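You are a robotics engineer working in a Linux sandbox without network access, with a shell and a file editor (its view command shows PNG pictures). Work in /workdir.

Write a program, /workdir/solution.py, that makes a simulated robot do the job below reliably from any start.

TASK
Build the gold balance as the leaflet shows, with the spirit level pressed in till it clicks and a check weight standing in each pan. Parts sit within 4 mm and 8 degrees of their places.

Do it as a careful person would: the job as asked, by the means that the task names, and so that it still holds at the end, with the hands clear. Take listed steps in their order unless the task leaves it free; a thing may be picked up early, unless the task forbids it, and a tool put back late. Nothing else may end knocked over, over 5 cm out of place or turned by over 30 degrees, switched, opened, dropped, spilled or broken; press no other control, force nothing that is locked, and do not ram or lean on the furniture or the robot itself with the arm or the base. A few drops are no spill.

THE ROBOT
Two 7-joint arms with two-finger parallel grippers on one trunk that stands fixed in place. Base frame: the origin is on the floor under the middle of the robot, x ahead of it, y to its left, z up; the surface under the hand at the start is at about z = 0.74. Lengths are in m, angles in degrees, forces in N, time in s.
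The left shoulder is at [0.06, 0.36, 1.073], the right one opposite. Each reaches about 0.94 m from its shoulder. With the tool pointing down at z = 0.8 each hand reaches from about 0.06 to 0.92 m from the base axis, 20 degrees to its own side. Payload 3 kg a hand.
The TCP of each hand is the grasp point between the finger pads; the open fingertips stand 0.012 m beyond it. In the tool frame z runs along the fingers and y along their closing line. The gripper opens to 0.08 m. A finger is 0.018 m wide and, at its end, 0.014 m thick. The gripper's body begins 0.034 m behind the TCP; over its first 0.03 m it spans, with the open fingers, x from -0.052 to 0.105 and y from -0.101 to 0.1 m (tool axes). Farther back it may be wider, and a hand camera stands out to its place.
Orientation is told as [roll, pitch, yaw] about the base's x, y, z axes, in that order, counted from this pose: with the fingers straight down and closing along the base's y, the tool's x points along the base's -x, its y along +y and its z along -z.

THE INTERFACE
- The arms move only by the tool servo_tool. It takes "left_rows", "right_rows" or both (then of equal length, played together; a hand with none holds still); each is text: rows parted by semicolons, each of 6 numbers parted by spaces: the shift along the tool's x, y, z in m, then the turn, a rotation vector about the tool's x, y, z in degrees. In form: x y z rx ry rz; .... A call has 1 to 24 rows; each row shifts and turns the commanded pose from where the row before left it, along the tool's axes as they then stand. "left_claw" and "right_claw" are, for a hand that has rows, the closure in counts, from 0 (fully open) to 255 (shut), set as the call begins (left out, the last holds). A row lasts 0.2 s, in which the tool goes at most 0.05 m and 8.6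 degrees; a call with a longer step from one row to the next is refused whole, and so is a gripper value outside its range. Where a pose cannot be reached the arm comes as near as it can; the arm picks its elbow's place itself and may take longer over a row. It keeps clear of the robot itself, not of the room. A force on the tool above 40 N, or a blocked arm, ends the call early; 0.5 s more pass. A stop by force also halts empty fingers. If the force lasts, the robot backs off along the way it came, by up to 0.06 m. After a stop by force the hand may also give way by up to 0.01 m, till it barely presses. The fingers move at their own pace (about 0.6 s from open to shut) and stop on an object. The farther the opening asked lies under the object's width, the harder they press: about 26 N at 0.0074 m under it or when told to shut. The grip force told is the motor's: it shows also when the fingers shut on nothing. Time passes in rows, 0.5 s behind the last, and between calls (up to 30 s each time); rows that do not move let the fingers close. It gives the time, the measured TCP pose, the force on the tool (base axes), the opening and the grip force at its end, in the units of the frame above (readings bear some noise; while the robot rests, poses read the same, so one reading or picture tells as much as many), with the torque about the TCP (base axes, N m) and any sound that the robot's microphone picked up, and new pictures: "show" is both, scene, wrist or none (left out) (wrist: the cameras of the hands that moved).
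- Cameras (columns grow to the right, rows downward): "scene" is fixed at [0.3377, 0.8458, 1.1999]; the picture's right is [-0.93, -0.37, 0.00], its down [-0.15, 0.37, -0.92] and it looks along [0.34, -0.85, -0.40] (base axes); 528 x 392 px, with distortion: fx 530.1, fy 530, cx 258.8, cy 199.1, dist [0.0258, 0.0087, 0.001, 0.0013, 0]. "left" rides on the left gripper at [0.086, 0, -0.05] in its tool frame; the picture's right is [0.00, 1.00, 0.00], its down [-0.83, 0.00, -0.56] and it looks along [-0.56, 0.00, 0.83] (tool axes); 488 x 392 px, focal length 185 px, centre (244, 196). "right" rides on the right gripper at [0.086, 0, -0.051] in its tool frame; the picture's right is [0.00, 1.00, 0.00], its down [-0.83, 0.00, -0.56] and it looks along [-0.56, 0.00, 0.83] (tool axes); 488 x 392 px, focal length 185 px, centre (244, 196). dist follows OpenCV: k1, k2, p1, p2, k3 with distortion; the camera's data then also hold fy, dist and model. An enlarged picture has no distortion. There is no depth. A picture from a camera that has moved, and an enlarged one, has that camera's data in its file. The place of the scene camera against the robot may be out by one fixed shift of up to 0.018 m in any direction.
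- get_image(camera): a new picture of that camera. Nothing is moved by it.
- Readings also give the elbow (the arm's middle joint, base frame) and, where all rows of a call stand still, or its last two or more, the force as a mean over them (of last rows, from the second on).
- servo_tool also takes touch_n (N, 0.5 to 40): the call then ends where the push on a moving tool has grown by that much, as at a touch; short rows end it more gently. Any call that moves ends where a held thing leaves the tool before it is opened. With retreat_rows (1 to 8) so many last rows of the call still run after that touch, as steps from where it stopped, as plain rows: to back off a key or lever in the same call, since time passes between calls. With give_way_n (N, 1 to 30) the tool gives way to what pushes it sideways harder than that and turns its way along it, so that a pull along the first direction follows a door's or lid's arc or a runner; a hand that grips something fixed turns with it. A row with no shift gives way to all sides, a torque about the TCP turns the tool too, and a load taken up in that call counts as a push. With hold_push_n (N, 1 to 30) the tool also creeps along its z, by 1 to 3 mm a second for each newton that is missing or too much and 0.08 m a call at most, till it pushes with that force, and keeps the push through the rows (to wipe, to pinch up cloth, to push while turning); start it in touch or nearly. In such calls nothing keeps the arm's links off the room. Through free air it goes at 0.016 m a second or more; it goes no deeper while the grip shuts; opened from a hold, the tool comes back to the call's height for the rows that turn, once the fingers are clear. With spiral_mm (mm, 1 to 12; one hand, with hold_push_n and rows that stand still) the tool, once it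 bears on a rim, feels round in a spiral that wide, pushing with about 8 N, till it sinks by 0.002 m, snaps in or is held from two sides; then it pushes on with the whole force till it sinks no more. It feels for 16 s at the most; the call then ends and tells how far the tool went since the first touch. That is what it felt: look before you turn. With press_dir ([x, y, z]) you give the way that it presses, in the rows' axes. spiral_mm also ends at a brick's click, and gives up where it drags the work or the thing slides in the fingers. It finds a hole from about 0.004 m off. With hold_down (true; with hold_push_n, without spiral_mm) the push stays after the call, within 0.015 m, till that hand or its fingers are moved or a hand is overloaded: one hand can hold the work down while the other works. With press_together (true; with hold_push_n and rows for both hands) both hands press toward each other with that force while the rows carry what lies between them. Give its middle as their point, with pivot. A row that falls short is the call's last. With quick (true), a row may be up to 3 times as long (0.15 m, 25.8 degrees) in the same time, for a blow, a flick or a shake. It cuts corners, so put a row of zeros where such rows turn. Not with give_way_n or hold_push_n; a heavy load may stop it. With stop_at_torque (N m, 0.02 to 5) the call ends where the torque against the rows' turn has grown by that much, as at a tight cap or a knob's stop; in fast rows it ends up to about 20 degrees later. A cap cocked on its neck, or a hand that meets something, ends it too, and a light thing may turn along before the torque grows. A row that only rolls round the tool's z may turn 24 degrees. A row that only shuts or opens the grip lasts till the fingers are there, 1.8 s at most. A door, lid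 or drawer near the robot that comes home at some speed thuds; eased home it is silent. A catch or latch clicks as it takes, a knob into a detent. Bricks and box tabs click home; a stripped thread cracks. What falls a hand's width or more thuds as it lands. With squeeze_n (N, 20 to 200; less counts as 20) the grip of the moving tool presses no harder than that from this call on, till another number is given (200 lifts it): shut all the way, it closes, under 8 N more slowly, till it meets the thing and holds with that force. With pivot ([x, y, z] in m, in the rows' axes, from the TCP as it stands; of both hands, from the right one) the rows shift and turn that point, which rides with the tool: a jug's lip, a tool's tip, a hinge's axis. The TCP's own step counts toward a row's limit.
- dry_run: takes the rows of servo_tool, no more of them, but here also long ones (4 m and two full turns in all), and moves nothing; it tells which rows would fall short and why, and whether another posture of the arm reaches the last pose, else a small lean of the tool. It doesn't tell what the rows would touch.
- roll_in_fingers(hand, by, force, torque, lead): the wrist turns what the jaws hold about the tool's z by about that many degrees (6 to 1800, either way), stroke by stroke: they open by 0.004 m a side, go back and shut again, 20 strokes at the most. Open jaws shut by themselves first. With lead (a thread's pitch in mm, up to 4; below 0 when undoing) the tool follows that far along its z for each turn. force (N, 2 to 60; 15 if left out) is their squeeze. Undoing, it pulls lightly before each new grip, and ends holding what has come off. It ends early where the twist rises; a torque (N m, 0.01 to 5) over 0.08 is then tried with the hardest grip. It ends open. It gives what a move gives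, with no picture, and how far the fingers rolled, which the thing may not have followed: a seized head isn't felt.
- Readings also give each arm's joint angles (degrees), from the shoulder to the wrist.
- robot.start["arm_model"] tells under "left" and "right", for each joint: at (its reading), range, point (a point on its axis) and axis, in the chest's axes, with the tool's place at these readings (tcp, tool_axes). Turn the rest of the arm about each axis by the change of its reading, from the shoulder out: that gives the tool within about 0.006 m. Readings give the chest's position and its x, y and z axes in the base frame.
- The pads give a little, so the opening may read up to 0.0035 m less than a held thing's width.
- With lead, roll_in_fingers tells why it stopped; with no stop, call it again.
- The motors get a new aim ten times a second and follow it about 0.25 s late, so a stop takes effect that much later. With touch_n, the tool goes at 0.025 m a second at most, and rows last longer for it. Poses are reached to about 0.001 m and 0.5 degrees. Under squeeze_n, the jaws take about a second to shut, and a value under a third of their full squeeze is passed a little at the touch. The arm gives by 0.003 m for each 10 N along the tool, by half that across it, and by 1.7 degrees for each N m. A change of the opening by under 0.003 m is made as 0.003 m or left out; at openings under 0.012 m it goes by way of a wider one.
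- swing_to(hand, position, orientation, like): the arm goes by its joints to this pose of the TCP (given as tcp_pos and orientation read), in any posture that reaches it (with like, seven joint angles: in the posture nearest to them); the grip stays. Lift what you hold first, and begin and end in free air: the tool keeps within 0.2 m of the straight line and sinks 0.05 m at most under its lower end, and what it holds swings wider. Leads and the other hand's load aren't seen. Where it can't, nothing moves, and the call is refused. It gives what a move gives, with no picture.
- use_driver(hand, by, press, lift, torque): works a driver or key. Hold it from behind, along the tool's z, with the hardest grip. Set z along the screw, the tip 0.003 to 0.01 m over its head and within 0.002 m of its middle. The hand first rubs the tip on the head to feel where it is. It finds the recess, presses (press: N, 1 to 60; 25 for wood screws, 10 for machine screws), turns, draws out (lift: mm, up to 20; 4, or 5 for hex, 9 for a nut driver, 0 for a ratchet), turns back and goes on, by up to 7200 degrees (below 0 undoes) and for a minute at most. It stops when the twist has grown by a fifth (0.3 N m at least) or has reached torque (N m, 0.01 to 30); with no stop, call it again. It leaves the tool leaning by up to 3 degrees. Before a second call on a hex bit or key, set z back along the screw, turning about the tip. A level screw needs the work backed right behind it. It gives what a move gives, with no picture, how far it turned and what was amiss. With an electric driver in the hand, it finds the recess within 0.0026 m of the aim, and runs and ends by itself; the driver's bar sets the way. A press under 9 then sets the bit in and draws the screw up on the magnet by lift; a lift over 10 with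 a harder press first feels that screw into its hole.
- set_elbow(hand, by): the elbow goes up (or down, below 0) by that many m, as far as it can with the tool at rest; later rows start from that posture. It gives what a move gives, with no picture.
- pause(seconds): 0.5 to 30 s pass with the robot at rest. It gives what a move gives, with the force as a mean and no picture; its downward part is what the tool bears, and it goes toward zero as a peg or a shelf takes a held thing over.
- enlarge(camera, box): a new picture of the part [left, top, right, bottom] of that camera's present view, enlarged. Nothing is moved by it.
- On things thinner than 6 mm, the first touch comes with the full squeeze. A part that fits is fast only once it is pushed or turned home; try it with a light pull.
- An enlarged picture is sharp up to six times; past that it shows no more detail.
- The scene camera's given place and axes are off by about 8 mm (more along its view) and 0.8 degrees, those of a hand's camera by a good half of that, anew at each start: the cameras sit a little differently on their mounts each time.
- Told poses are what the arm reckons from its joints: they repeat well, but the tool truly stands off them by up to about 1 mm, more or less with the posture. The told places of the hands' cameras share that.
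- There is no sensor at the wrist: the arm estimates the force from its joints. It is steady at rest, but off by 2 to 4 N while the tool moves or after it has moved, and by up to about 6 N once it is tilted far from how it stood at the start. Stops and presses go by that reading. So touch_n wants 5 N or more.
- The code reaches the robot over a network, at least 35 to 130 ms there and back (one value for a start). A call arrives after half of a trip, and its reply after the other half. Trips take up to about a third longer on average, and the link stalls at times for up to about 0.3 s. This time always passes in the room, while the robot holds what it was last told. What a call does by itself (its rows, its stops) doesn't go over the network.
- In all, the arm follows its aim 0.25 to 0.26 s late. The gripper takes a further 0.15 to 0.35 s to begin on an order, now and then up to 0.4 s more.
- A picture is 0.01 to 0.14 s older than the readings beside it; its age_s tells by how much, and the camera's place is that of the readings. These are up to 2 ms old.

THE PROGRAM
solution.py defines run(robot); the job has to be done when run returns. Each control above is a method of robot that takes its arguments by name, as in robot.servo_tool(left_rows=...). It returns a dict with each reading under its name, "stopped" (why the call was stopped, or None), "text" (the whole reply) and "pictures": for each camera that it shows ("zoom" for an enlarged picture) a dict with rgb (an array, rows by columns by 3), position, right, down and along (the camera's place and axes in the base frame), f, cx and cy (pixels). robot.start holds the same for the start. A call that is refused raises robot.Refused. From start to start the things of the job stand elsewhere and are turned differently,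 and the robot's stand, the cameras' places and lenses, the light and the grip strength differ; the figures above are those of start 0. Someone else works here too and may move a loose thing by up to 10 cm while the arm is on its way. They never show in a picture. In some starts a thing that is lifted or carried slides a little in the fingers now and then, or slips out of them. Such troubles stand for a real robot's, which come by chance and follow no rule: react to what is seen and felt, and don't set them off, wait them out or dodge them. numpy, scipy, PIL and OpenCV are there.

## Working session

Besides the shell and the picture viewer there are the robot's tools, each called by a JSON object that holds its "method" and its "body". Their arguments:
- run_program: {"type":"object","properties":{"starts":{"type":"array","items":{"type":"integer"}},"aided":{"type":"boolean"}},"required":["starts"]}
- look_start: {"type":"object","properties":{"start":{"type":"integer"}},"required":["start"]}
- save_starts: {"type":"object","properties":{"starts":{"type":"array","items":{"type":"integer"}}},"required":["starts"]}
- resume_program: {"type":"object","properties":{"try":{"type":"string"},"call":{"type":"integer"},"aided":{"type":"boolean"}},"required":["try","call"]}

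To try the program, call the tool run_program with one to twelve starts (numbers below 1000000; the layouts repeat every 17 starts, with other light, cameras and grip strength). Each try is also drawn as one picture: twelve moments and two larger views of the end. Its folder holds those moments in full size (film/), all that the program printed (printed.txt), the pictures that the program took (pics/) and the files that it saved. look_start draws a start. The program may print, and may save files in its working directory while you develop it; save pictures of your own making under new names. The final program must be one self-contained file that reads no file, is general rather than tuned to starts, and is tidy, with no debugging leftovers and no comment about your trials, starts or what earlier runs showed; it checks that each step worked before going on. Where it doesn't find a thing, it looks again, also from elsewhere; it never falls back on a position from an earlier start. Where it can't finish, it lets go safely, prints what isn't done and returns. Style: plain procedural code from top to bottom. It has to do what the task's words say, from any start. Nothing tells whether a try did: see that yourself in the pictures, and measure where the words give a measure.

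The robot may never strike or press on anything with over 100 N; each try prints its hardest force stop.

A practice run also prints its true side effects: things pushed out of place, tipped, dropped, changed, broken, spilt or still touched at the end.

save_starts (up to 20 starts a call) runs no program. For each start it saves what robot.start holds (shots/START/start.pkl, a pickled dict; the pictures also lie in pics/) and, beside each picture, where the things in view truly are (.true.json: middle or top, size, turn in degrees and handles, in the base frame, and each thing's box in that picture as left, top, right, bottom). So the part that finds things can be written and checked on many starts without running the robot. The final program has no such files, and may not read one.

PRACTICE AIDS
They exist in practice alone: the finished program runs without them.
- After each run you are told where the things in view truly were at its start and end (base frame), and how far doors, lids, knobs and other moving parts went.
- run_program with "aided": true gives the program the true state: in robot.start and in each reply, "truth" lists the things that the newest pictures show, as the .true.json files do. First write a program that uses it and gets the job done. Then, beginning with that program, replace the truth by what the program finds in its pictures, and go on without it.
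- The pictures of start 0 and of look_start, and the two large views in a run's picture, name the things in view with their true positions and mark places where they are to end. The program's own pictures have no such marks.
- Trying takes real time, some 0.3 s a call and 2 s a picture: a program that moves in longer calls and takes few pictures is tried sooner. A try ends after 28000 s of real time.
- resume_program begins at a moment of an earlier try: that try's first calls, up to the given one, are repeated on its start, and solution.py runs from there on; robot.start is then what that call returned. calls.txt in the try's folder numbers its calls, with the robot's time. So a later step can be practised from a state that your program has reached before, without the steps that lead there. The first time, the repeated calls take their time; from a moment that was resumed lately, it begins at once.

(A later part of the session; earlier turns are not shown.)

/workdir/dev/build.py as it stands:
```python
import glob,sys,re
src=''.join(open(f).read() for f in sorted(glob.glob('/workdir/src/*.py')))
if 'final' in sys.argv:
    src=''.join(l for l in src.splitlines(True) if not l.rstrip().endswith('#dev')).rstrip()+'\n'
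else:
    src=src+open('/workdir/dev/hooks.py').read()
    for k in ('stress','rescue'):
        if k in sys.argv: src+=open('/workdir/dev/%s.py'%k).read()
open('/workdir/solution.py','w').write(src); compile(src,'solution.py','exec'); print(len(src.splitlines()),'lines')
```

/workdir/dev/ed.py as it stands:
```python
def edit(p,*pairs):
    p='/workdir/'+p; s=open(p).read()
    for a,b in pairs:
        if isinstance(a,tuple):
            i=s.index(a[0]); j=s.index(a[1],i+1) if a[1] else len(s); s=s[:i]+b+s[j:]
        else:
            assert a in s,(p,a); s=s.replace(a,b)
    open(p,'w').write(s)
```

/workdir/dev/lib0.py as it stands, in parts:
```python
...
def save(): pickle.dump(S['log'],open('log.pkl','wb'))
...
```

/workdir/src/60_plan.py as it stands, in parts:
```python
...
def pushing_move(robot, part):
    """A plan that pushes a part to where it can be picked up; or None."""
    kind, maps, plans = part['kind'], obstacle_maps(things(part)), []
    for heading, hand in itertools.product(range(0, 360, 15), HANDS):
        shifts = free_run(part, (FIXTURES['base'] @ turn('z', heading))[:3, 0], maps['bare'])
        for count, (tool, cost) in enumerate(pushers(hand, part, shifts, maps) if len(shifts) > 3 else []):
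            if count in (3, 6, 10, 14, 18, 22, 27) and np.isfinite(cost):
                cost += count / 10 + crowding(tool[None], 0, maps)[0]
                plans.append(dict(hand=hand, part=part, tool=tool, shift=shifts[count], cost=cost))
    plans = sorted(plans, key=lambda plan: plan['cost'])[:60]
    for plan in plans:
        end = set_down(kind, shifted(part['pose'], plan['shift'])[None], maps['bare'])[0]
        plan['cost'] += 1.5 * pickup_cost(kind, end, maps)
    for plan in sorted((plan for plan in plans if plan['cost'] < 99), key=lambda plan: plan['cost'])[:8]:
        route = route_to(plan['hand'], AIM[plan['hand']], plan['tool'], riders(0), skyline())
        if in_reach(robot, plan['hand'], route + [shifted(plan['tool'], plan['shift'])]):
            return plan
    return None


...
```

```bash
cd /workdir && python - <<'E'
exec(open('/workdir/dev/ed.py').read())
edit('src/60_plan.py',("plans = sorted(plans, key=lambda plan: plan['cost'])[:60]","plans = sorted(plans, key=lambda plan: plan['cost'])[:150]"))
E
export OMP_NUM_THREADS=1; (timeout 120 python dev/t28.py 0 2 266 133 > /tmp/r0.txt 2>&1 &); timeout 120 python dev/t28.py 1 2 266 133 > /tmp/r1.txt 2>&1; cat /tmp/r0.txt /tmp/r1.txt
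python dev/build.py final; grep -nE '(#|""").*(start|trial|earlier|practice|tried|layout|seen in)' solution.py | cut -c1-160; diff <(cat /tmp/sol_020.py) solution.py | grep -c '^[<>]'; cp solution.py /tmp/sol_024.py; pgrep -af "dev/t2"
```

```text
266 ok pillar PUSH 105 l20 c8 60mm pil:S10 pil:F7 [] 26s
133 FAIL beam  ['DIG []', 'DIG []'] 36s
2239 lines
1403:    """The cheapest plan for a part that the arm can follow; one like a plan that it can't isn't tried."""
157
```

{"method": "run_program", "body": {"starts": [131,132,133,117,118,119]}}

```text
start 131: the program ran to its end; ended at 1065 s after 532 calls; force stops 0; side effects: none; picture: runs/024_start131/film.png
truly, at the start (base frame, m): balance pillar middle [0.804, 0.052, 0.792], turned -9.0 degrees; gold balance beam middle [0.565, -0.057, 0.764], turned 67.0 degrees; index plate middle [0.652, 0.152, 0.787], turned -90.0 degrees; red pointer middle [0.653, 0.222, 0.777], turned -90.0 degrees; guide post middle [0.722, 0.123, 0.783], turned 45.0 degrees; trim collar middle [0.548, 0.246, 0.754], turned -66.0 degrees; pan carrier middle [0.821, -0.042, 0.752], turned 130.0 degrees; brass pan middle [0.516, -0.357, 0.756], turned 129.0 degrees; check weight middle [0.578, -0.275, 0.764], turned -33.0 degrees; guide post middle [0.634, 0.302, 0.783], turned -133.0 degrees; trim collar middle [0.63, 0.092, 0.754], turned -169.0 degrees; pan carrier middle [0.82, -0.245, 0.753], turned -115.0 degrees; brass pan middle [0.618, -0.362, 0.761], turned -78.0 degrees; check weight middle [0.604, -0.204, 0.764], turned 42.0 degrees; spirit level middle [0.805, 0.32, 0.756], turned -170.0 degrees; balance job board middle [0.673, -0.038, 0.763], turned -90.0 degrees
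truly, at the end (base frame, m): balance pillar middle [0.734, -0.038, 0.801], turned -90.0 degrees; gold balance beam middle [0.729, -0.038, 0.838], turned -90.0 degrees; index plate middle [0.749, -0.038, 0.856], turned -90.0 degrees; red pointer middle [0.729, -0.038, 0.858], turned -67.0 degrees; guide post middle [0.729, 0.054, 0.793], turned -12.0 degrees; trim collar middle [0.729, -0.083, 0.846], turned -91.0 degrees; pan carrier middle [0.729, 0.055, 0.832], turned 78.0 degrees; brass pan middle [0.729, -0.129, 0.863], turned 157.0 degrees; check weight middle [0.73, -0.128, 0.878], turned -12.0 degrees; guide post middle [0.728, -0.13, 0.793], turned 108.0 degrees; trim collar middle [0.728, 0.008, 0.846], turned -131.0 degrees; pan carrier middle [0.729, -0.13, 0.833], turned -156.0 degrees; brass pan middle [0.729, 0.055, 0.862], turned 7.0 degrees; check weight middle [0.729, 0.055, 0.877], turned 41.0 degrees; spirit level middle [0.695, -0.038, 0.775], turned -179.0 degrees
The balance is built.

start 132: the program ran to its end; ended at 1132 s after 619 calls; force stops 0; side effects: none; picture: runs/024_start132/film.png
truly, at the start (base frame, m): balance pillar middle [0.687, 0.142, 0.792], turned 166.0 degrees; gold balance beam middle [0.468, 0.057, 0.76], turned -113.0 degrees; index plate middle [0.552, 0.152, 0.787], turned -90.0 degrees; red pointer middle [0.553, 0.222, 0.777], turned -90.0 degrees; guide post middle [0.7, 0.327, 0.783], turned -128.0 degrees; trim collar middle [0.671, 0.282, 0.754], turned -138.0 degrees; pan carrier middle [0.707, -0.197, 0.755], turned -112.0 degrees; brass pan middle [0.495, -0.38, 0.761], turned 15.0 degrees; check weight middle [0.465, -0.148, 0.764], turned -133.0 degrees; guide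 post middle [0.509, 0.289, 0.783], turned 137.0 degrees; trim collar middle [0.45, 0.33, 0.754], turned 96.0 degrees; pan carrier middle [0.701, -0.299, 0.756], turned 38.0 degrees; brass pan middle [0.578, -0.305, 0.761], turned -81.0 degrees; check weight middle [0.554, -0.04, 0.764], turned -179.0 degrees; spirit level middle [0.615, 0.316, 0.756], turned -156.0 degrees; balance base middle [0.628, -0.038, 0.761], turned -90.0 degrees
truly, at the end (base frame, m): balance pillar middle [0.634, -0.038, 0.801], turned -90.0 degrees; gold balance beam middle [0.628, -0.038, 0.838], turned -90.0 degrees; index plate middle [0.647, -0.038, 0.856], turned -90.0 degrees; red pointer middle [0.629, -0.038, 0.858], turned -138.0 degrees; guide post middle [0.628, -0.13, 0.793], turned -168.0 degrees; trim collar middle [0.629, 0.008, 0.846], turned -156.0 degrees; pan carrier middle [0.628, 0.054, 0.832], turned 60.0 degrees; brass pan middle [0.629, -0.129, 0.863], turned 33.0 degrees; check weight middle [0.628, -0.128, 0.877], turned -138.0 degrees; guide post middle [0.628, 0.054, 0.793], turned 105.0 degrees; trim collar middle [0.628, -0.084, 0.846], turned 23.0 degrees; pan carrier middle [0.628, -0.13, 0.832], turned -170.0 degrees; brass pan middle [0.628, 0.054, 0.863], turned -47.0 degrees; check weight middle [0.628, 0.053, 0.877], turned -138.0 degrees; spirit level middle [0.595, -0.038, 0.775], turned 177.0 degrees
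The carrier slipped out of the fingers.
The balance is built.

start 133: the program ran to its end; ended at 1950 s after 1048 calls; force stops 0; side effects: none; picture: runs/024_start133/film.png
truly, at the start (base frame, m): balance pillar middle [0.829, -0.016, 0.783], turned 115.0 degrees; gold balance beam middle [0.553, -0.056, 0.76], turned -15.0 degrees; index plate middle [0.652, 0.102, 0.787], turned -90.0 degrees; red pointer middle [0.653, 0.172, 0.777], turned -90.0 degrees; guide post middle [0.858, 0.19, 0.749], turned -88.0 degrees; trim collar middle [0.565, -0.182, 0.754], turned -150.0 degrees; pan carrier middle [0.819, -0.231, 0.753], turned -114.0 degrees; brass pan middle [0.534, -0.243, 0.761], turned -88.0 degrees; check weight middle [0.716, -0.27, 0.764], turned -140.0 degrees; guide post middle [0.64, 0.046, 0.783], turned 70.0 degrees; trim collar middle [0.628, 0.248, 0.754], turned -162.0 degrees; pan carrier middle [0.815, -0.181, 0.754], turned 75.0 degrees; brass pan middle [0.651, -0.299, 0.761], turned 99.0 degrees; check weight middle [0.558, -0.134, 0.764], turned -128.0 degrees; spirit level middle [0.73, 0.138, 0.756], turned 147.0 degrees; balance job board middle [0.673, -0.088, 0.763], turned -90.0 degrees
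truly, at the end (base frame, m): balance pillar middle [0.734, -0.088, 0.801], turned -90.0 degrees; gold balance beam middle [0.728, -0.088, 0.838], turned 90.0 degrees; index plate middle [0.748, -0.088, 0.856], turned -90.0 degrees; red pointer middle [0.728, -0.088, 0.858], turned -114.0 degrees; guide post middle [0.728, -0.18, 0.793], turned -12.0 degrees; trim collar middle [0.727, -0.042, 0.846], turned -83.0 degrees; pan carrier middle [0.729, -0.181, 0.832], turned 74.0 degrees; brass pan middle [0.729, -0.18, 0.863], turned -70.0 degrees; check weight middle [0.729, -0.179, 0.877], turned -142.0 degrees; guide post middle [0.728, 0.004, 0.793], turned 42.0 degrees; trim collar middle [0.728, -0.134, 0.846], turned 150.0 degrees; pan carrier middle [0.728, 0.004, 0.832], turned 80.0 degrees; brass pan middle [0.728, 0.004, 0.863], turned 117.0 degrees; check weight middle [0.728, 0.003, 0.877], turned -112.0 degrees; spirit level middle [0.695, -0.088, 0.775], turned 29.0 degrees
The carrier slipped out of the fingers.
The balance is built.

start 117: the program ran to its end; ended at 1172 s after 564 calls; force stops 0; side effects: none; picture: runs/024_start117/film.png
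truly, at the start (base frame, m): balance pillar middle [0.765, 0.149, 0.792], turned -6.0 degrees; gold balance beam middle [0.484, 0.135, 0.76], turned -100.0 degrees; index plate middle [0.602, 0.202, 0.787], turned -90.0 degrees; red pointer middle [0.603, 0.272, 0.777], turned -90.0 degrees; guide post middle [0.582, 0.035, 0.783], turned -27.0 degrees; trim collar middle [0.501, 0.322, 0.754], turned 68.0 degrees; pan carrier middle [0.765, -0.272, 0.754], turned 49.0 degrees; brass pan middle [0.56, -0.125, 0.761], turned -97.0 degrees; check weight middle [0.557, 0.094, 0.764], turned -177.0 degrees; guide post middle [0.571, -0.017, 0.783], turned -76.0 degrees; trim collar middle [0.632, 0.269, 0.754], turned 143.0 degrees; pan carrier middle [0.74, -0.214, 0.756], turned -150.0 degrees; brass pan middle [0.607, -0.369, 0.756], turned 173.0 degrees; check weight middle [0.564, -0.279, 0.764], turned 44.0 degrees; spirit level middle [0.63, 0.17, 0.756], turned -165.0 degrees; balance base middle [0.678, 0.012, 0.761], turned -90.0 degrees
truly, at the end (base frame, m): balance pillar middle [0.683, 0.012, 0.801], turned -90.0 degrees; gold balance beam middle [0.677, 0.013, 0.838], turned -90.0 degrees; index plate middle [0.698, 0.012, 0.856], turned -90.0 degrees; red pointer middle [0.678, 0.013, 0.858], turned -81.0 degrees; guide post middle [0.678, 0.104, 0.793], turned -27.0 degrees; trim collar middle [0.678, -0.033, 0.846], turned -10.0 degrees; pan carrier middle [0.677, -0.079, 0.832], turned -149.0 degrees; brass pan middle [0.678, 0.104, 0.863], turned -70.0 degrees; check weight middle [0.677, 0.104, 0.877], turned -178.0 degrees; guide post middle [0.677, -0.08, 0.793], turned -93.0 degrees; trim collar middle [0.677, 0.059, 0.846], turned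 121.0 degrees; pan carrier middle [0.678, 0.104, 0.832], turned 79.0 degrees; brass pan middle [0.678, -0.078, 0.863], turned -75.0 degrees; check weight middle [0.677, -0.079, 0.877], turned 47.0 degrees; spirit level middle [0.644, 0.012, 0.775], turned -150.0 degrees
The pan slipped out of the fingers.
The balance is built.

start 118: the program ran to its end; ended at 1080 s after 537 calls; force stops 0; side effects: none; picture: runs/024_start118/film.png
truly, at the start (base frame, m): balance pillar middle [0.799, 0.252, 0.794], turned -90.0 degrees; gold balance beam middle [0.659, 0.021, 0.768], turned 91.0 degrees; index plate middle [0.703, 0.252, 0.787], turned -90.0 degrees; red pointer middle [0.703, 0.322, 0.777], turned -90.0 degrees; guide post middle [0.754, 0.3, 0.783], turned -130.0 degrees; trim collar middle [0.772, 0.423, 0.754], turned 158.0 degrees; pan carrier middle [0.773, -0.179, 0.756], turned -174.0 degrees; brass pan middle [0.599, 0.105, 0.761], turned -2.0 degrees; check weight middle [0.702, 0.0, 0.764], turned 161.0 degrees; guide post middle [0.694, 0.413, 0.783], turned -133.0 degrees; trim collar middle [0.606, 0.417, 0.754], turned 137.0 degrees; pan carrier middle [0.884, -0.156, 0.747], turned -21.0 degrees; brass pan middle [0.677, -0.269, 0.761], turned 120.0 degrees; check weight middle [0.579, 0.042, 0.764], turned 150.0 degrees; spirit level middle [0.754, 0.356, 0.756], turned -26.0 degrees; balance job board middle [0.723, 0.062, 0.763], turned -90.0 degrees
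truly, at the end (base frame, m): balance pillar middle [0.784, 0.062, 0.801], turned -89.0 degrees; gold balance beam middle [0.778, 0.062, 0.838], turned -90.0 degrees; index plate middle [0.798, 0.062, 0.856], turned -89.0 degrees; red pointer middle [0.778, 0.062, 0.858], turned -112.0 degrees; guide post middle [0.778, 0.154, 0.793], turned -164.0 degrees; trim collar middle [0.777, 0.108, 0.846], turned 160.0 degrees; pan carrier middle [0.778, 0.154, 0.832], turned 78.0 degrees; brass pan middle [0.778, 0.153, 0.863], turned 6.0 degrees; check weight middle [0.778, 0.153, 0.877], turned 115.0 degrees; guide post middle [0.778, -0.03, 0.793], turned 117.0 degrees; trim collar middle [0.778, 0.016, 0.846], turned 42.0 degrees; pan carrier middle [0.779, -0.029, 0.832], turned -13.0 degrees; brass pan middle [0.779, -0.029, 0.863], turned 178.0 degrees; check weight middle [0.779, -0.029, 0.877], turned 103.0 degrees; spirit level middle [0.745, 0.062, 0.775], turned 12.0 degrees
The balance is built.

start 119: the program ran to its end; ended at 1232 s after 655 calls; force stops 0; side effects: none; picture: runs/024_start119/film.png
truly, at the start (base frame, m): balance pillar middle [0.836, 0.11, 0.783], turned 8.0 degrees; gold balance beam middle [0.578, 0.21, 0.76], turned -98.0 degrees; index plate middle [0.652, 0.202, 0.787], turned -90.0 degrees; red pointer middle [0.653, 0.272, 0.777], turned -90.0 degrees; guide post middle [0.491, 0.255, 0.749], turned -89.0 degrees; trim collar middle [0.608, 0.144, 0.754], turned -74.0 degrees; pan carrier middle [0.815, -0.237, 0.754], turned 155.0 degrees; brass pan middle [0.622, -0.141, 0.761], turned -90.0 degrees; check weight middle [0.531, -0.286, 0.764], turned 17.0 degrees; guide post middle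 [0.585, 0.373, 0.783], turned -132.0 degrees; trim collar middle [0.553, 0.302, 0.754], turned 2.0 degrees; pan carrier middle [0.822, -0.196, 0.752], turned 71.0 degrees; brass pan middle [0.596, 0.01, 0.761], turned 40.0 degrees; check weight middle [0.741, -0.342, 0.764], turned 21.0 degrees; spirit level middle [0.517, 0.309, 0.747], turned -174.0 degrees; balance job board middle [0.673, 0.012, 0.763], turned -90.0 degrees
truly, at the end (base frame, m): balance pillar middle [0.734, 0.012, 0.801], turned -90.0 degrees; gold balance beam middle [0.728, 0.012, 0.838], turned -90.0 degrees; index plate middle [0.748, 0.012, 0.856], turned -90.0 degrees; red pointer middle [0.729, 0.012, 0.858], turned -68.0 degrees; guide post middle [0.728, 0.104, 0.793], turned 78.0 degrees; trim collar middle [0.729, 0.058, 0.846], turned -92.0 degrees; pan carrier middle [0.729, -0.08, 0.832], turned 101.0 degrees; brass pan middle [0.729, -0.08, 0.863], turned -81.0 degrees; check weight middle [0.727, 0.103, 0.877], turned 24.0 degrees; guide post middle [0.728, -0.08, 0.793], turned 99.0 degrees; trim collar middle [0.728, -0.033, 0.846], turned 48.0 degrees; pan carrier middle [0.728, 0.104, 0.832], turned 102.0 degrees; brass pan middle [0.728, 0.104, 0.863], turned 46.0 degrees; check weight middle [0.728, -0.08, 0.877], turned 43.0 degrees; spirit level middle [0.695, 0.012, 0.775], turned 166.0 degrees
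The weight slipped out of the fingers.
The balance is built.
```

```bash
cd /workdir; cmp solution.py /tmp/sol_024.py && cmp solution.py runs/024_start131/solution.py && echo same; ls runs/024_start133/film; python - <<'E'
from PIL import Image
ims=[Image.open(f'/workdir/runs/024_start{s}/film.png').convert('RGB').crop((50,600,590,1000)) for s in (131,132,133,117,118,119)]
W=Image.new('RGB',(540*3,800))
for i,im in enumerate(ims): W.paste(im,(540*(i%3),400*(i//3)))
W.save('/tmp/a.png')
E
```

```text
same
00_0s.png
01_40s.png
02_131s.png
03_193s.png
04_285s.png
05_457s.png
06_638s.png
07_992s.png
08_1166s.png
09_1365s.png
10_1681s.png
11_1950s.png
```

View /tmp/a.png

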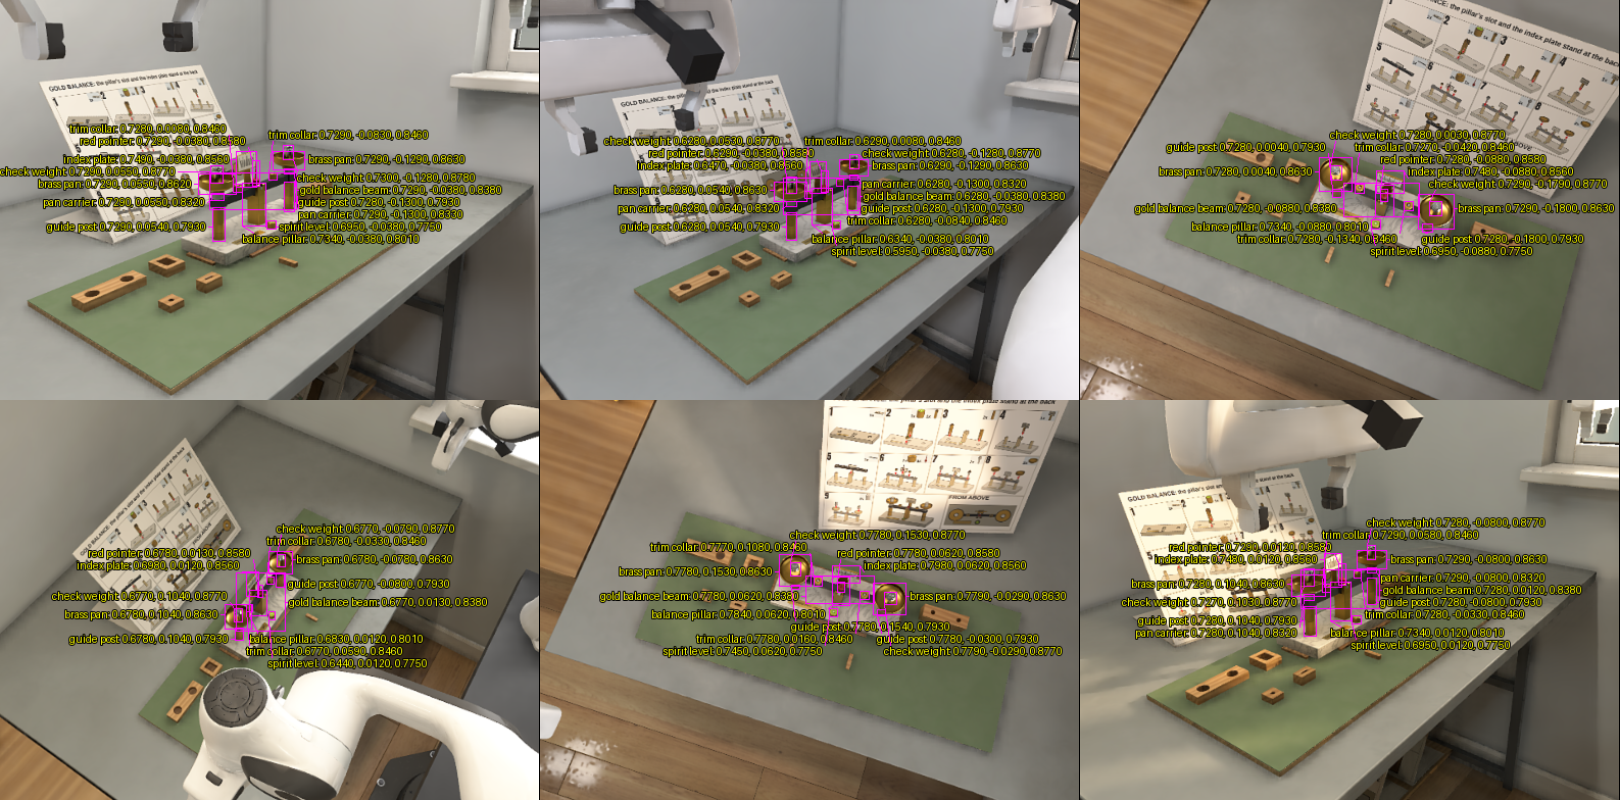

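{"method": "run_program", "body": {"starts": [122,130,120,124,127,128]}}

```text
start 122: the program ran to its end; ended at 1128 s after 612 calls; force stops 1, the hardest at 40 N; side effects: none; picture: runs/025_start122/film.png
truly, at the start (base frame, m): balance pillar middle [0.796, -0.082, 0.783], turned -9.0 degrees; gold balance beam middle [0.505, -0.319, 0.76], turned 1.0 degrees; index plate middle [0.602, 0.152, 0.787], turned -90.0 degrees; red pointer middle [0.603, 0.222, 0.777], turned -90.0 degrees; guide post middle [0.745, 0.376, 0.749], turned 177.0 degrees; trim collar middle [0.725, 0.268, 0.754], turned 43.0 degrees; pan carrier middle [0.774, -0.244, 0.765], turned 47.0 degrees; brass pan middle [0.627, -0.423, 0.755], turned 1.0 degrees; check weight middle [0.51, -0.089, 0.764], turned -131.0 degrees; guide post middle [0.486, 0.067, 0.783], turned 118.0 degrees; trim collar middle [0.499, -0.026, 0.754], turned 93.0 degrees; pan carrier middle [0.776, -0.2, 0.765], turned 9.0 degrees; brass pan middle [0.703, -0.38, 0.761], turned 12.0 degrees; check weight middle [0.469, -0.102, 0.755], turned -86.0 degrees; spirit level middle [0.532, 0.202, 0.756], turned 135.0 degrees; balance job board middle [0.623, -0.038, 0.763], turned -90.0 degrees
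truly, at the end (base frame, m): balance pillar middle [0.684, -0.038, 0.801], turned -90.0 degrees; gold balance beam middle [0.679, -0.038, 0.838], turned 90.0 degrees; index plate middle [0.695, -0.039, 0.856], turned -90.0 degrees; red pointer middle [0.679, -0.038, 0.858], turned -63.0 degrees; guide post middle [0.678, -0.13, 0.793], turned 138.0 degrees; trim collar middle [0.679, -0.084, 0.846], turned 86.0 degrees; pan carrier middle [0.679, -0.131, 0.832], turned 85.0 degrees; brass pan middle [0.679, -0.131, 0.863], turned 84.0 degrees; check weight middle [0.677, 0.054, 0.877], turned -122.0 degrees; guide post middle [0.678, 0.054, 0.793], turned 105.0 degrees; trim collar middle [0.678, 0.007, 0.846], turned 99.0 degrees; pan carrier middle [0.678, 0.055, 0.832], turned 87.0 degrees; brass pan middle [0.678, 0.055, 0.863], turned 50.0 degrees; check weight middle [0.679, -0.13, 0.877], turned -104.0 degrees; spirit level middle [0.645, -0.038, 0.775], turned -3.0 degrees
The level slipped out of the fingers.
The pan slipped out of the fingers.
The balance is built.

start 130: the program ran to its end; ended at 1088 s after 566 calls; force stops 0; side effects: none; picture: runs/025_start130/film.png
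truly, at the start (base frame, m): balance pillar middle [0.902, 0.174, 0.783], turned -5.0 degrees; gold balance beam middle [0.604, 0.028, 0.76], turned 70.0 degrees; index plate middle [0.702, 0.152, 0.787], turned -90.0 degrees; red pointer middle [0.703, 0.222, 0.777], turned -90.0 degrees; guide post middle [0.684, 0.092, 0.783], turned 167.0 degrees; trim collar middle [0.597, 0.323, 0.754], turned 18.0 degrees; pan carrier middle [0.772, -0.249, 0.756], turned -145.0 degrees; brass pan middle [0.587, -0.353, 0.761], turned 147.0 degrees; check weight middle [0.818, -0.372, 0.764], turned 126.0 degrees; guide post middle [0.862, 0.26, 0.783], turned -170.0 degrees; trim collar middle [0.596, 0.199, 0.754], turned -135.0 degrees; pan carrier middle [0.853, -0.28, 0.756], turned -179.0 degrees; brass pan middle [0.688, -0.335, 0.761], turned 158.0 degrees; check weight middle [0.593, -0.148, 0.764], turned 55.0 degrees; spirit level middle [0.805, 0.328, 0.756], turned -94.0 degrees
truly, at the end (base frame, m): balance pillar middle [0.784, -0.037, 0.801], turned -90.0 degrees; gold balance beam middle [0.779, -0.037, 0.838], turned 90.0 degrees; index plate middle [0.799, -0.037, 0.856], turned -90.0 degrees; red pointer middle [0.778, -0.038, 0.858], turned -176.0 degrees; guide post middle [0.778, 0.054, 0.793], turned 80.0 degrees; trim collar middle [0.779, -0.083, 0.846], turned -63.0 degrees; brass pan middle [0.778, -0.13, 0.863], turned 164.0 degrees; check weight middle [0.779, -0.129, 0.877], turned 147.0 degrees; guide post middle [0.778, -0.129, 0.793], turned 135.0 degrees; trim collar middle [0.778, 0.008, 0.846], turned 66.0 degrees; pan carrier middle [0.778, -0.13, 0.832], turned 170.0 degrees; brass pan middle [0.778, 0.055, 0.863], turned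 109.0 degrees; check weight middle [0.778, 0.054, 0.877], turned 76.0 degrees; spirit level middle [0.745, -0.038, 0.775], turned 147.0 degrees
The carrier slipped out of the fingers.
The balance is built.

start 120: the program ran to its end; ended at 1301 s after 703 calls; force stops 0; side effects: none; picture: runs/025_start120/film.png
truly, at the start (base frame, m): balance pillar middle [0.871, 0.085, 0.792], turned -113.0 degrees; gold balance beam middle [0.57, 0.075, 0.759], turned -129.0 degrees; index plate middle [0.702, 0.202, 0.787], turned -90.0 degrees; red pointer middle [0.703, 0.272, 0.777], turned -90.0 degrees; guide post middle [0.674, 0.372, 0.783], turned 48.0 degrees; trim collar middle [0.852, 0.23, 0.754], turned 47.0 degrees; pan carrier middle [0.82, -0.277, 0.756], turned 11.0 degrees; brass pan middle [0.717, -0.263, 0.761], turned -17.0 degrees; check weight middle [0.685, 0.014, 0.764], turned -125.0 degrees; guide post middle [0.609, 0.418, 0.749], turned -178.0 degrees; trim collar middle [0.745, 0.34, 0.754], turned 178.0 degrees; pan carrier middle [0.872, -0.151, 0.753], turned -89.0 degrees; brass pan middle [0.683, -0.37, 0.756], turned 79.0 degrees; check weight middle [0.733, -0.186, 0.764], turned -99.0 degrees; spirit level middle [0.866, 0.402, 0.748], turned -3.0 degrees; balance job board middle [0.723, 0.012, 0.763], turned -90.0 degrees
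truly, at the end (base frame, m): balance pillar middle [0.784, 0.012, 0.801], turned -90.0 degrees; gold balance beam middle [0.778, 0.012, 0.838], turned -90.0 degrees; index plate middle [0.794, 0.012, 0.856], turned -90.0 degrees; red pointer middle [0.778, 0.012, 0.858], turned -108.0 degrees; guide post middle [0.778, 0.104, 0.793], turned 7.0 degrees; trim collar middle [0.778, 0.058, 0.846], turned 46.0 degrees; pan carrier middle [0.779, -0.08, 0.832], turned -169.0 degrees; brass pan middle [0.778, 0.105, 0.862], turned -110.0 degrees; check weight middle [0.777, 0.104, 0.877], turned -144.0 degrees; guide post middle [0.778, -0.08, 0.793], turned 13.0 degrees; trim collar middle [0.778, -0.034, 0.846], turned 176.0 degrees; pan carrier middle [0.778, 0.104, 0.832], turned 80.0 degrees; brass pan middle [0.779, -0.079, 0.863], turned 170.0 degrees; check weight middle [0.779, -0.079, 0.878], turned -96.0 degrees; spirit level middle [0.745, 0.012, 0.775], turned -30.0 degrees
The balance is built.

start 124: the program ran to its end; ended at 1113 s after 593 calls; force stops 0; side effects: none; picture: runs/025_start124/film.png
truly, at the start (base frame, m): balance pillar middle [0.818, 0.197, 0.75], turned 96.0 degrees; gold balance beam middle [0.563, 0.062, 0.768], turned -90.0 degrees; index plate middle [0.602, 0.252, 0.787], turned -90.0 degrees; red pointer middle [0.603, 0.322, 0.777], turned -90.0 degrees; guide post middle [0.568, 0.257, 0.783], turned -132.0 degrees; trim collar middle [0.639, 0.219, 0.754], turned 69.0 degrees; pan carrier middle [0.731, -0.218, 0.756], turned -168.0 degrees; brass pan middle [0.538, -0.146, 0.761], turned -94.0 degrees; check weight middle [0.488, -0.01, 0.764], turned 143.0 degrees; guide post middle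 [0.53, 0.221, 0.783], turned -58.0 degrees; trim collar middle [0.574, 0.211, 0.754], turned 36.0 degrees; pan carrier middle [0.772, -0.212, 0.765], turned -30.0 degrees; brass pan middle [0.642, -0.252, 0.761], turned 86.0 degrees; check weight middle [0.601, 0.016, 0.764], turned -9.0 degrees; spirit level middle [0.521, 0.255, 0.756], turned 3.0 degrees; balance base middle [0.678, 0.062, 0.761], turned -90.0 degrees
truly, at the end (base frame, m): balance pillar middle [0.684, 0.062, 0.801], turned -90.0 degrees; gold balance beam middle [0.678, 0.062, 0.838], turned 90.0 degrees; index plate middle [0.698, 0.062, 0.856], turned -90.0 degrees; red pointer middle [0.678, 0.062, 0.858], turned -69.0 degrees; guide post middle [0.678, 0.154, 0.793], turned -166.0 degrees; trim collar middle [0.678, 0.108, 0.846], turned -66.0 degrees; pan carrier middle [0.678, 0.154, 0.832], turned 102.0 degrees; brass pan middle [0.678, 0.154, 0.863], turned -66.0 degrees; check weight middle [0.677, -0.028, 0.877], turned 131.0 degrees; guide post middle [0.678, -0.03, 0.793], turned -65.0 degrees; trim collar middle [0.678, 0.016, 0.846], turned 43.0 degrees; pan carrier middle [0.678, -0.029, 0.832], turned 15.0 degrees; brass pan middle [0.677, -0.029, 0.863], turned 99.0 degrees; check weight middle [0.679, 0.154, 0.877], turned -34.0 degrees; spirit level middle [0.645, 0.062, 0.775], turned -50.0 degrees
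The pan slipped out of the fingers.
The balance is built.

start 127: the program ran to its end; ended at 1072 s after 588 calls; force stops 0; side effects: none; picture: runs/025_start127/film.png
truly, at the start (base frame, m): balance pillar middle [0.663, 0.074, 0.792], turned -25.0 degrees; gold balance beam middle [0.507, -0.314, 0.76], turned -3.0 degrees; index plate middle [0.555, 0.102, 0.787], turned -90.0 degrees; red pointer middle [0.553, 0.172, 0.777], turned -90.0 degrees; guide post middle [0.458, 0.12, 0.783], turned -112.0 degrees; trim collar middle [0.586, 0.067, 0.754], turned -109.0 degrees; pan carrier middle [0.726, -0.292, 0.765], turned -154.0 degrees; brass pan middle [0.57, -0.389, 0.761], turned -76.0 degrees; check weight middle [0.463, -0.099, 0.764], turned 121.0 degrees; guide post middle [0.477, 0.078, 0.783], turned -63.0 degrees; trim collar middle [0.419, 0.224, 0.745], turned 11.0 degrees; pan carrier middle [0.703, -0.346, 0.756], turned 145.0 degrees; brass pan middle [0.463, -0.427, 0.761], turned -110.0 degrees; check weight middle [0.533, -0.217, 0.764], turned 87.0 degrees; spirit level middle [0.672, 0.166, 0.756], turned -130.0 degrees; balance base middle [0.628, -0.088, 0.761], turned -90.0 degrees
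truly, at the end (base frame, m): balance pillar middle [0.634, -0.088, 0.801], turned -90.0 degrees; gold balance beam middle [0.628, -0.088, 0.838], turned 90.0 degrees; index plate middle [0.648, -0.088, 0.856], turned -90.0 degrees; red pointer middle [0.628, -0.088, 0.858], turned -129.0 degrees; guide post middle [0.628, -0.18, 0.793], turned -92.0 degrees; trim collar middle [0.628, -0.043, 0.846], turned -109.0 degrees; pan carrier middle [0.629, 0.004, 0.832], turned -83.0 degrees; brass pan middle [0.629, 0.004, 0.863], turned -42.0 degrees; check weight middle [0.629, 0.005, 0.877], turned 140.0 degrees; guide post middle [0.628, 0.004, 0.793], turned -76.0 degrees; trim collar middle [0.628, -0.134, 0.846], turned -118.0 degrees; pan carrier middle [0.628, -0.181, 0.832], turned -168.0 degrees; brass pan middle [0.627, -0.18, 0.863], turned -85.0 degrees; check weight middle [0.627, -0.18, 0.877], turned 65.0 degrees; spirit level middle [0.595, -0.088, 0.775], turned 98.0 degrees
The balance is built.

start 128: the program ran to its end; ended at 1750 s after 872 calls; force stops 0; side effects: none; picture: runs/025_start128/film.png
truly, at the start (base frame, m): balance pillar middle [0.771, 0.158, 0.792], turned -95.0 degrees; gold balance beam middle [0.514, 0.275, 0.76], turned 100.0 degrees; index plate middle [0.602, 0.252, 0.787], turned -90.0 degrees; red pointer middle [0.603, 0.322, 0.777], turned -90.0 degrees; guide post middle [0.81, 0.384, 0.749], turned -86.0 degrees; trim collar middle [0.658, 0.229, 0.754], turned 30.0 degrees; pan carrier middle [0.683, -0.247, 0.756], turned 2.0 degrees; brass pan middle [0.483, -0.092, 0.761], turned -180.0 degrees; check weight middle [0.617, -0.298, 0.764], turned 18.0 degrees; guide post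 middle [0.554, 0.467, 0.749], turned 179.0 degrees; trim collar middle [0.561, 0.286, 0.754], turned 43.0 degrees; pan carrier middle [0.815, 0.119, 0.747], turned -93.0 degrees; brass pan middle [0.572, 0.032, 0.761], turned 169.0 degrees; check weight middle [0.504, 0.033, 0.764], turned -77.0 degrees; spirit level middle [0.597, 0.152, 0.756], turned 89.0 degrees; balance base middle [0.678, 0.062, 0.761], turned -90.0 degrees
truly, at the end (base frame, m): balance pillar middle [0.684, 0.062, 0.801], turned -90.0 degrees; gold balance beam middle [0.678, 0.062, 0.838], turned 90.0 degrees; index plate middle [0.698, 0.062, 0.856], turned -90.0 degrees; red pointer middle [0.678, 0.062, 0.858], turned -90.0 degrees; guide post middle [0.678, 0.154, 0.793], turned -96.0 degrees; trim collar middle [0.678, 0.108, 0.846], turned -67.0 degrees; pan carrier middle [0.678, -0.03, 0.832], turned 168.0 degrees; brass pan middle [0.678, -0.03, 0.863], turned -158.0 degrees; check weight middle [0.678, -0.03, 0.877], turned 41.0 degrees; guide post middle [0.678, -0.03, 0.793], turned 40.0 degrees; trim collar middle [0.678, 0.016, 0.846], turned 62.0 degrees; pan carrier middle [0.679, 0.154, 0.832], turned -35.0 degrees; brass pan middle [0.679, 0.154, 0.863], turned 157.0 degrees; check weight middle [0.679, 0.154, 0.877], turned -89.0 degrees; spirit level middle [0.645, 0.062, 0.775], turned 50.0 degrees
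The balance is built.
```

```bash
cd /workdir; cmp solution.py /tmp/sol_024.py && echo same; ls runs/025_start130/film runs/025_start122/film; ls runs/025_start130/pics | tail -4; ls runs/025_start130/pics | wc -l; grep -viE "^[0-9]+ [0-9.]+ s [a-z_]+$" runs/025_start122/calls.txt | head; python - <<'E'
from PIL import Image
import glob
ims=[Image.open(sorted(glob.glob(f'/workdir/runs/025_start{s}/film/*.png'))[-1]).convert('RGB') for s in (122,130,120,124,127,128)]
print(ims[0].size)
w,h=ims[0].size
W=Image.new('RGB',(w*3,h*2))
for i,im in enumerate(ims): W.paste(im.resize((w,h)),(w*(i%3),h*(i//3)))
W.save('/tmp/a.png')
E
```

```text
same
runs/025_start122/film:
00_0s.png
01_39s.png
02_68s.png
03_144s.png
04_192s.png
05_269s.png
06_348s.png
07_486s.png
08_617s.png
09_843s.png
10_990s.png
11_1128s.png

runs/025_start130/film:
00_0s.png
01_36s.png
02_67s.png
03_139s.png
04_204s.png
05_262s.png
06_368s.png
07_456s.png
08_628s.png
09_867s.png
10_964s.png
11_1088s.png
614_zoom.json
614_zoom.png
616_zoom.json
616_zoom.png
402
(640, 400)
```

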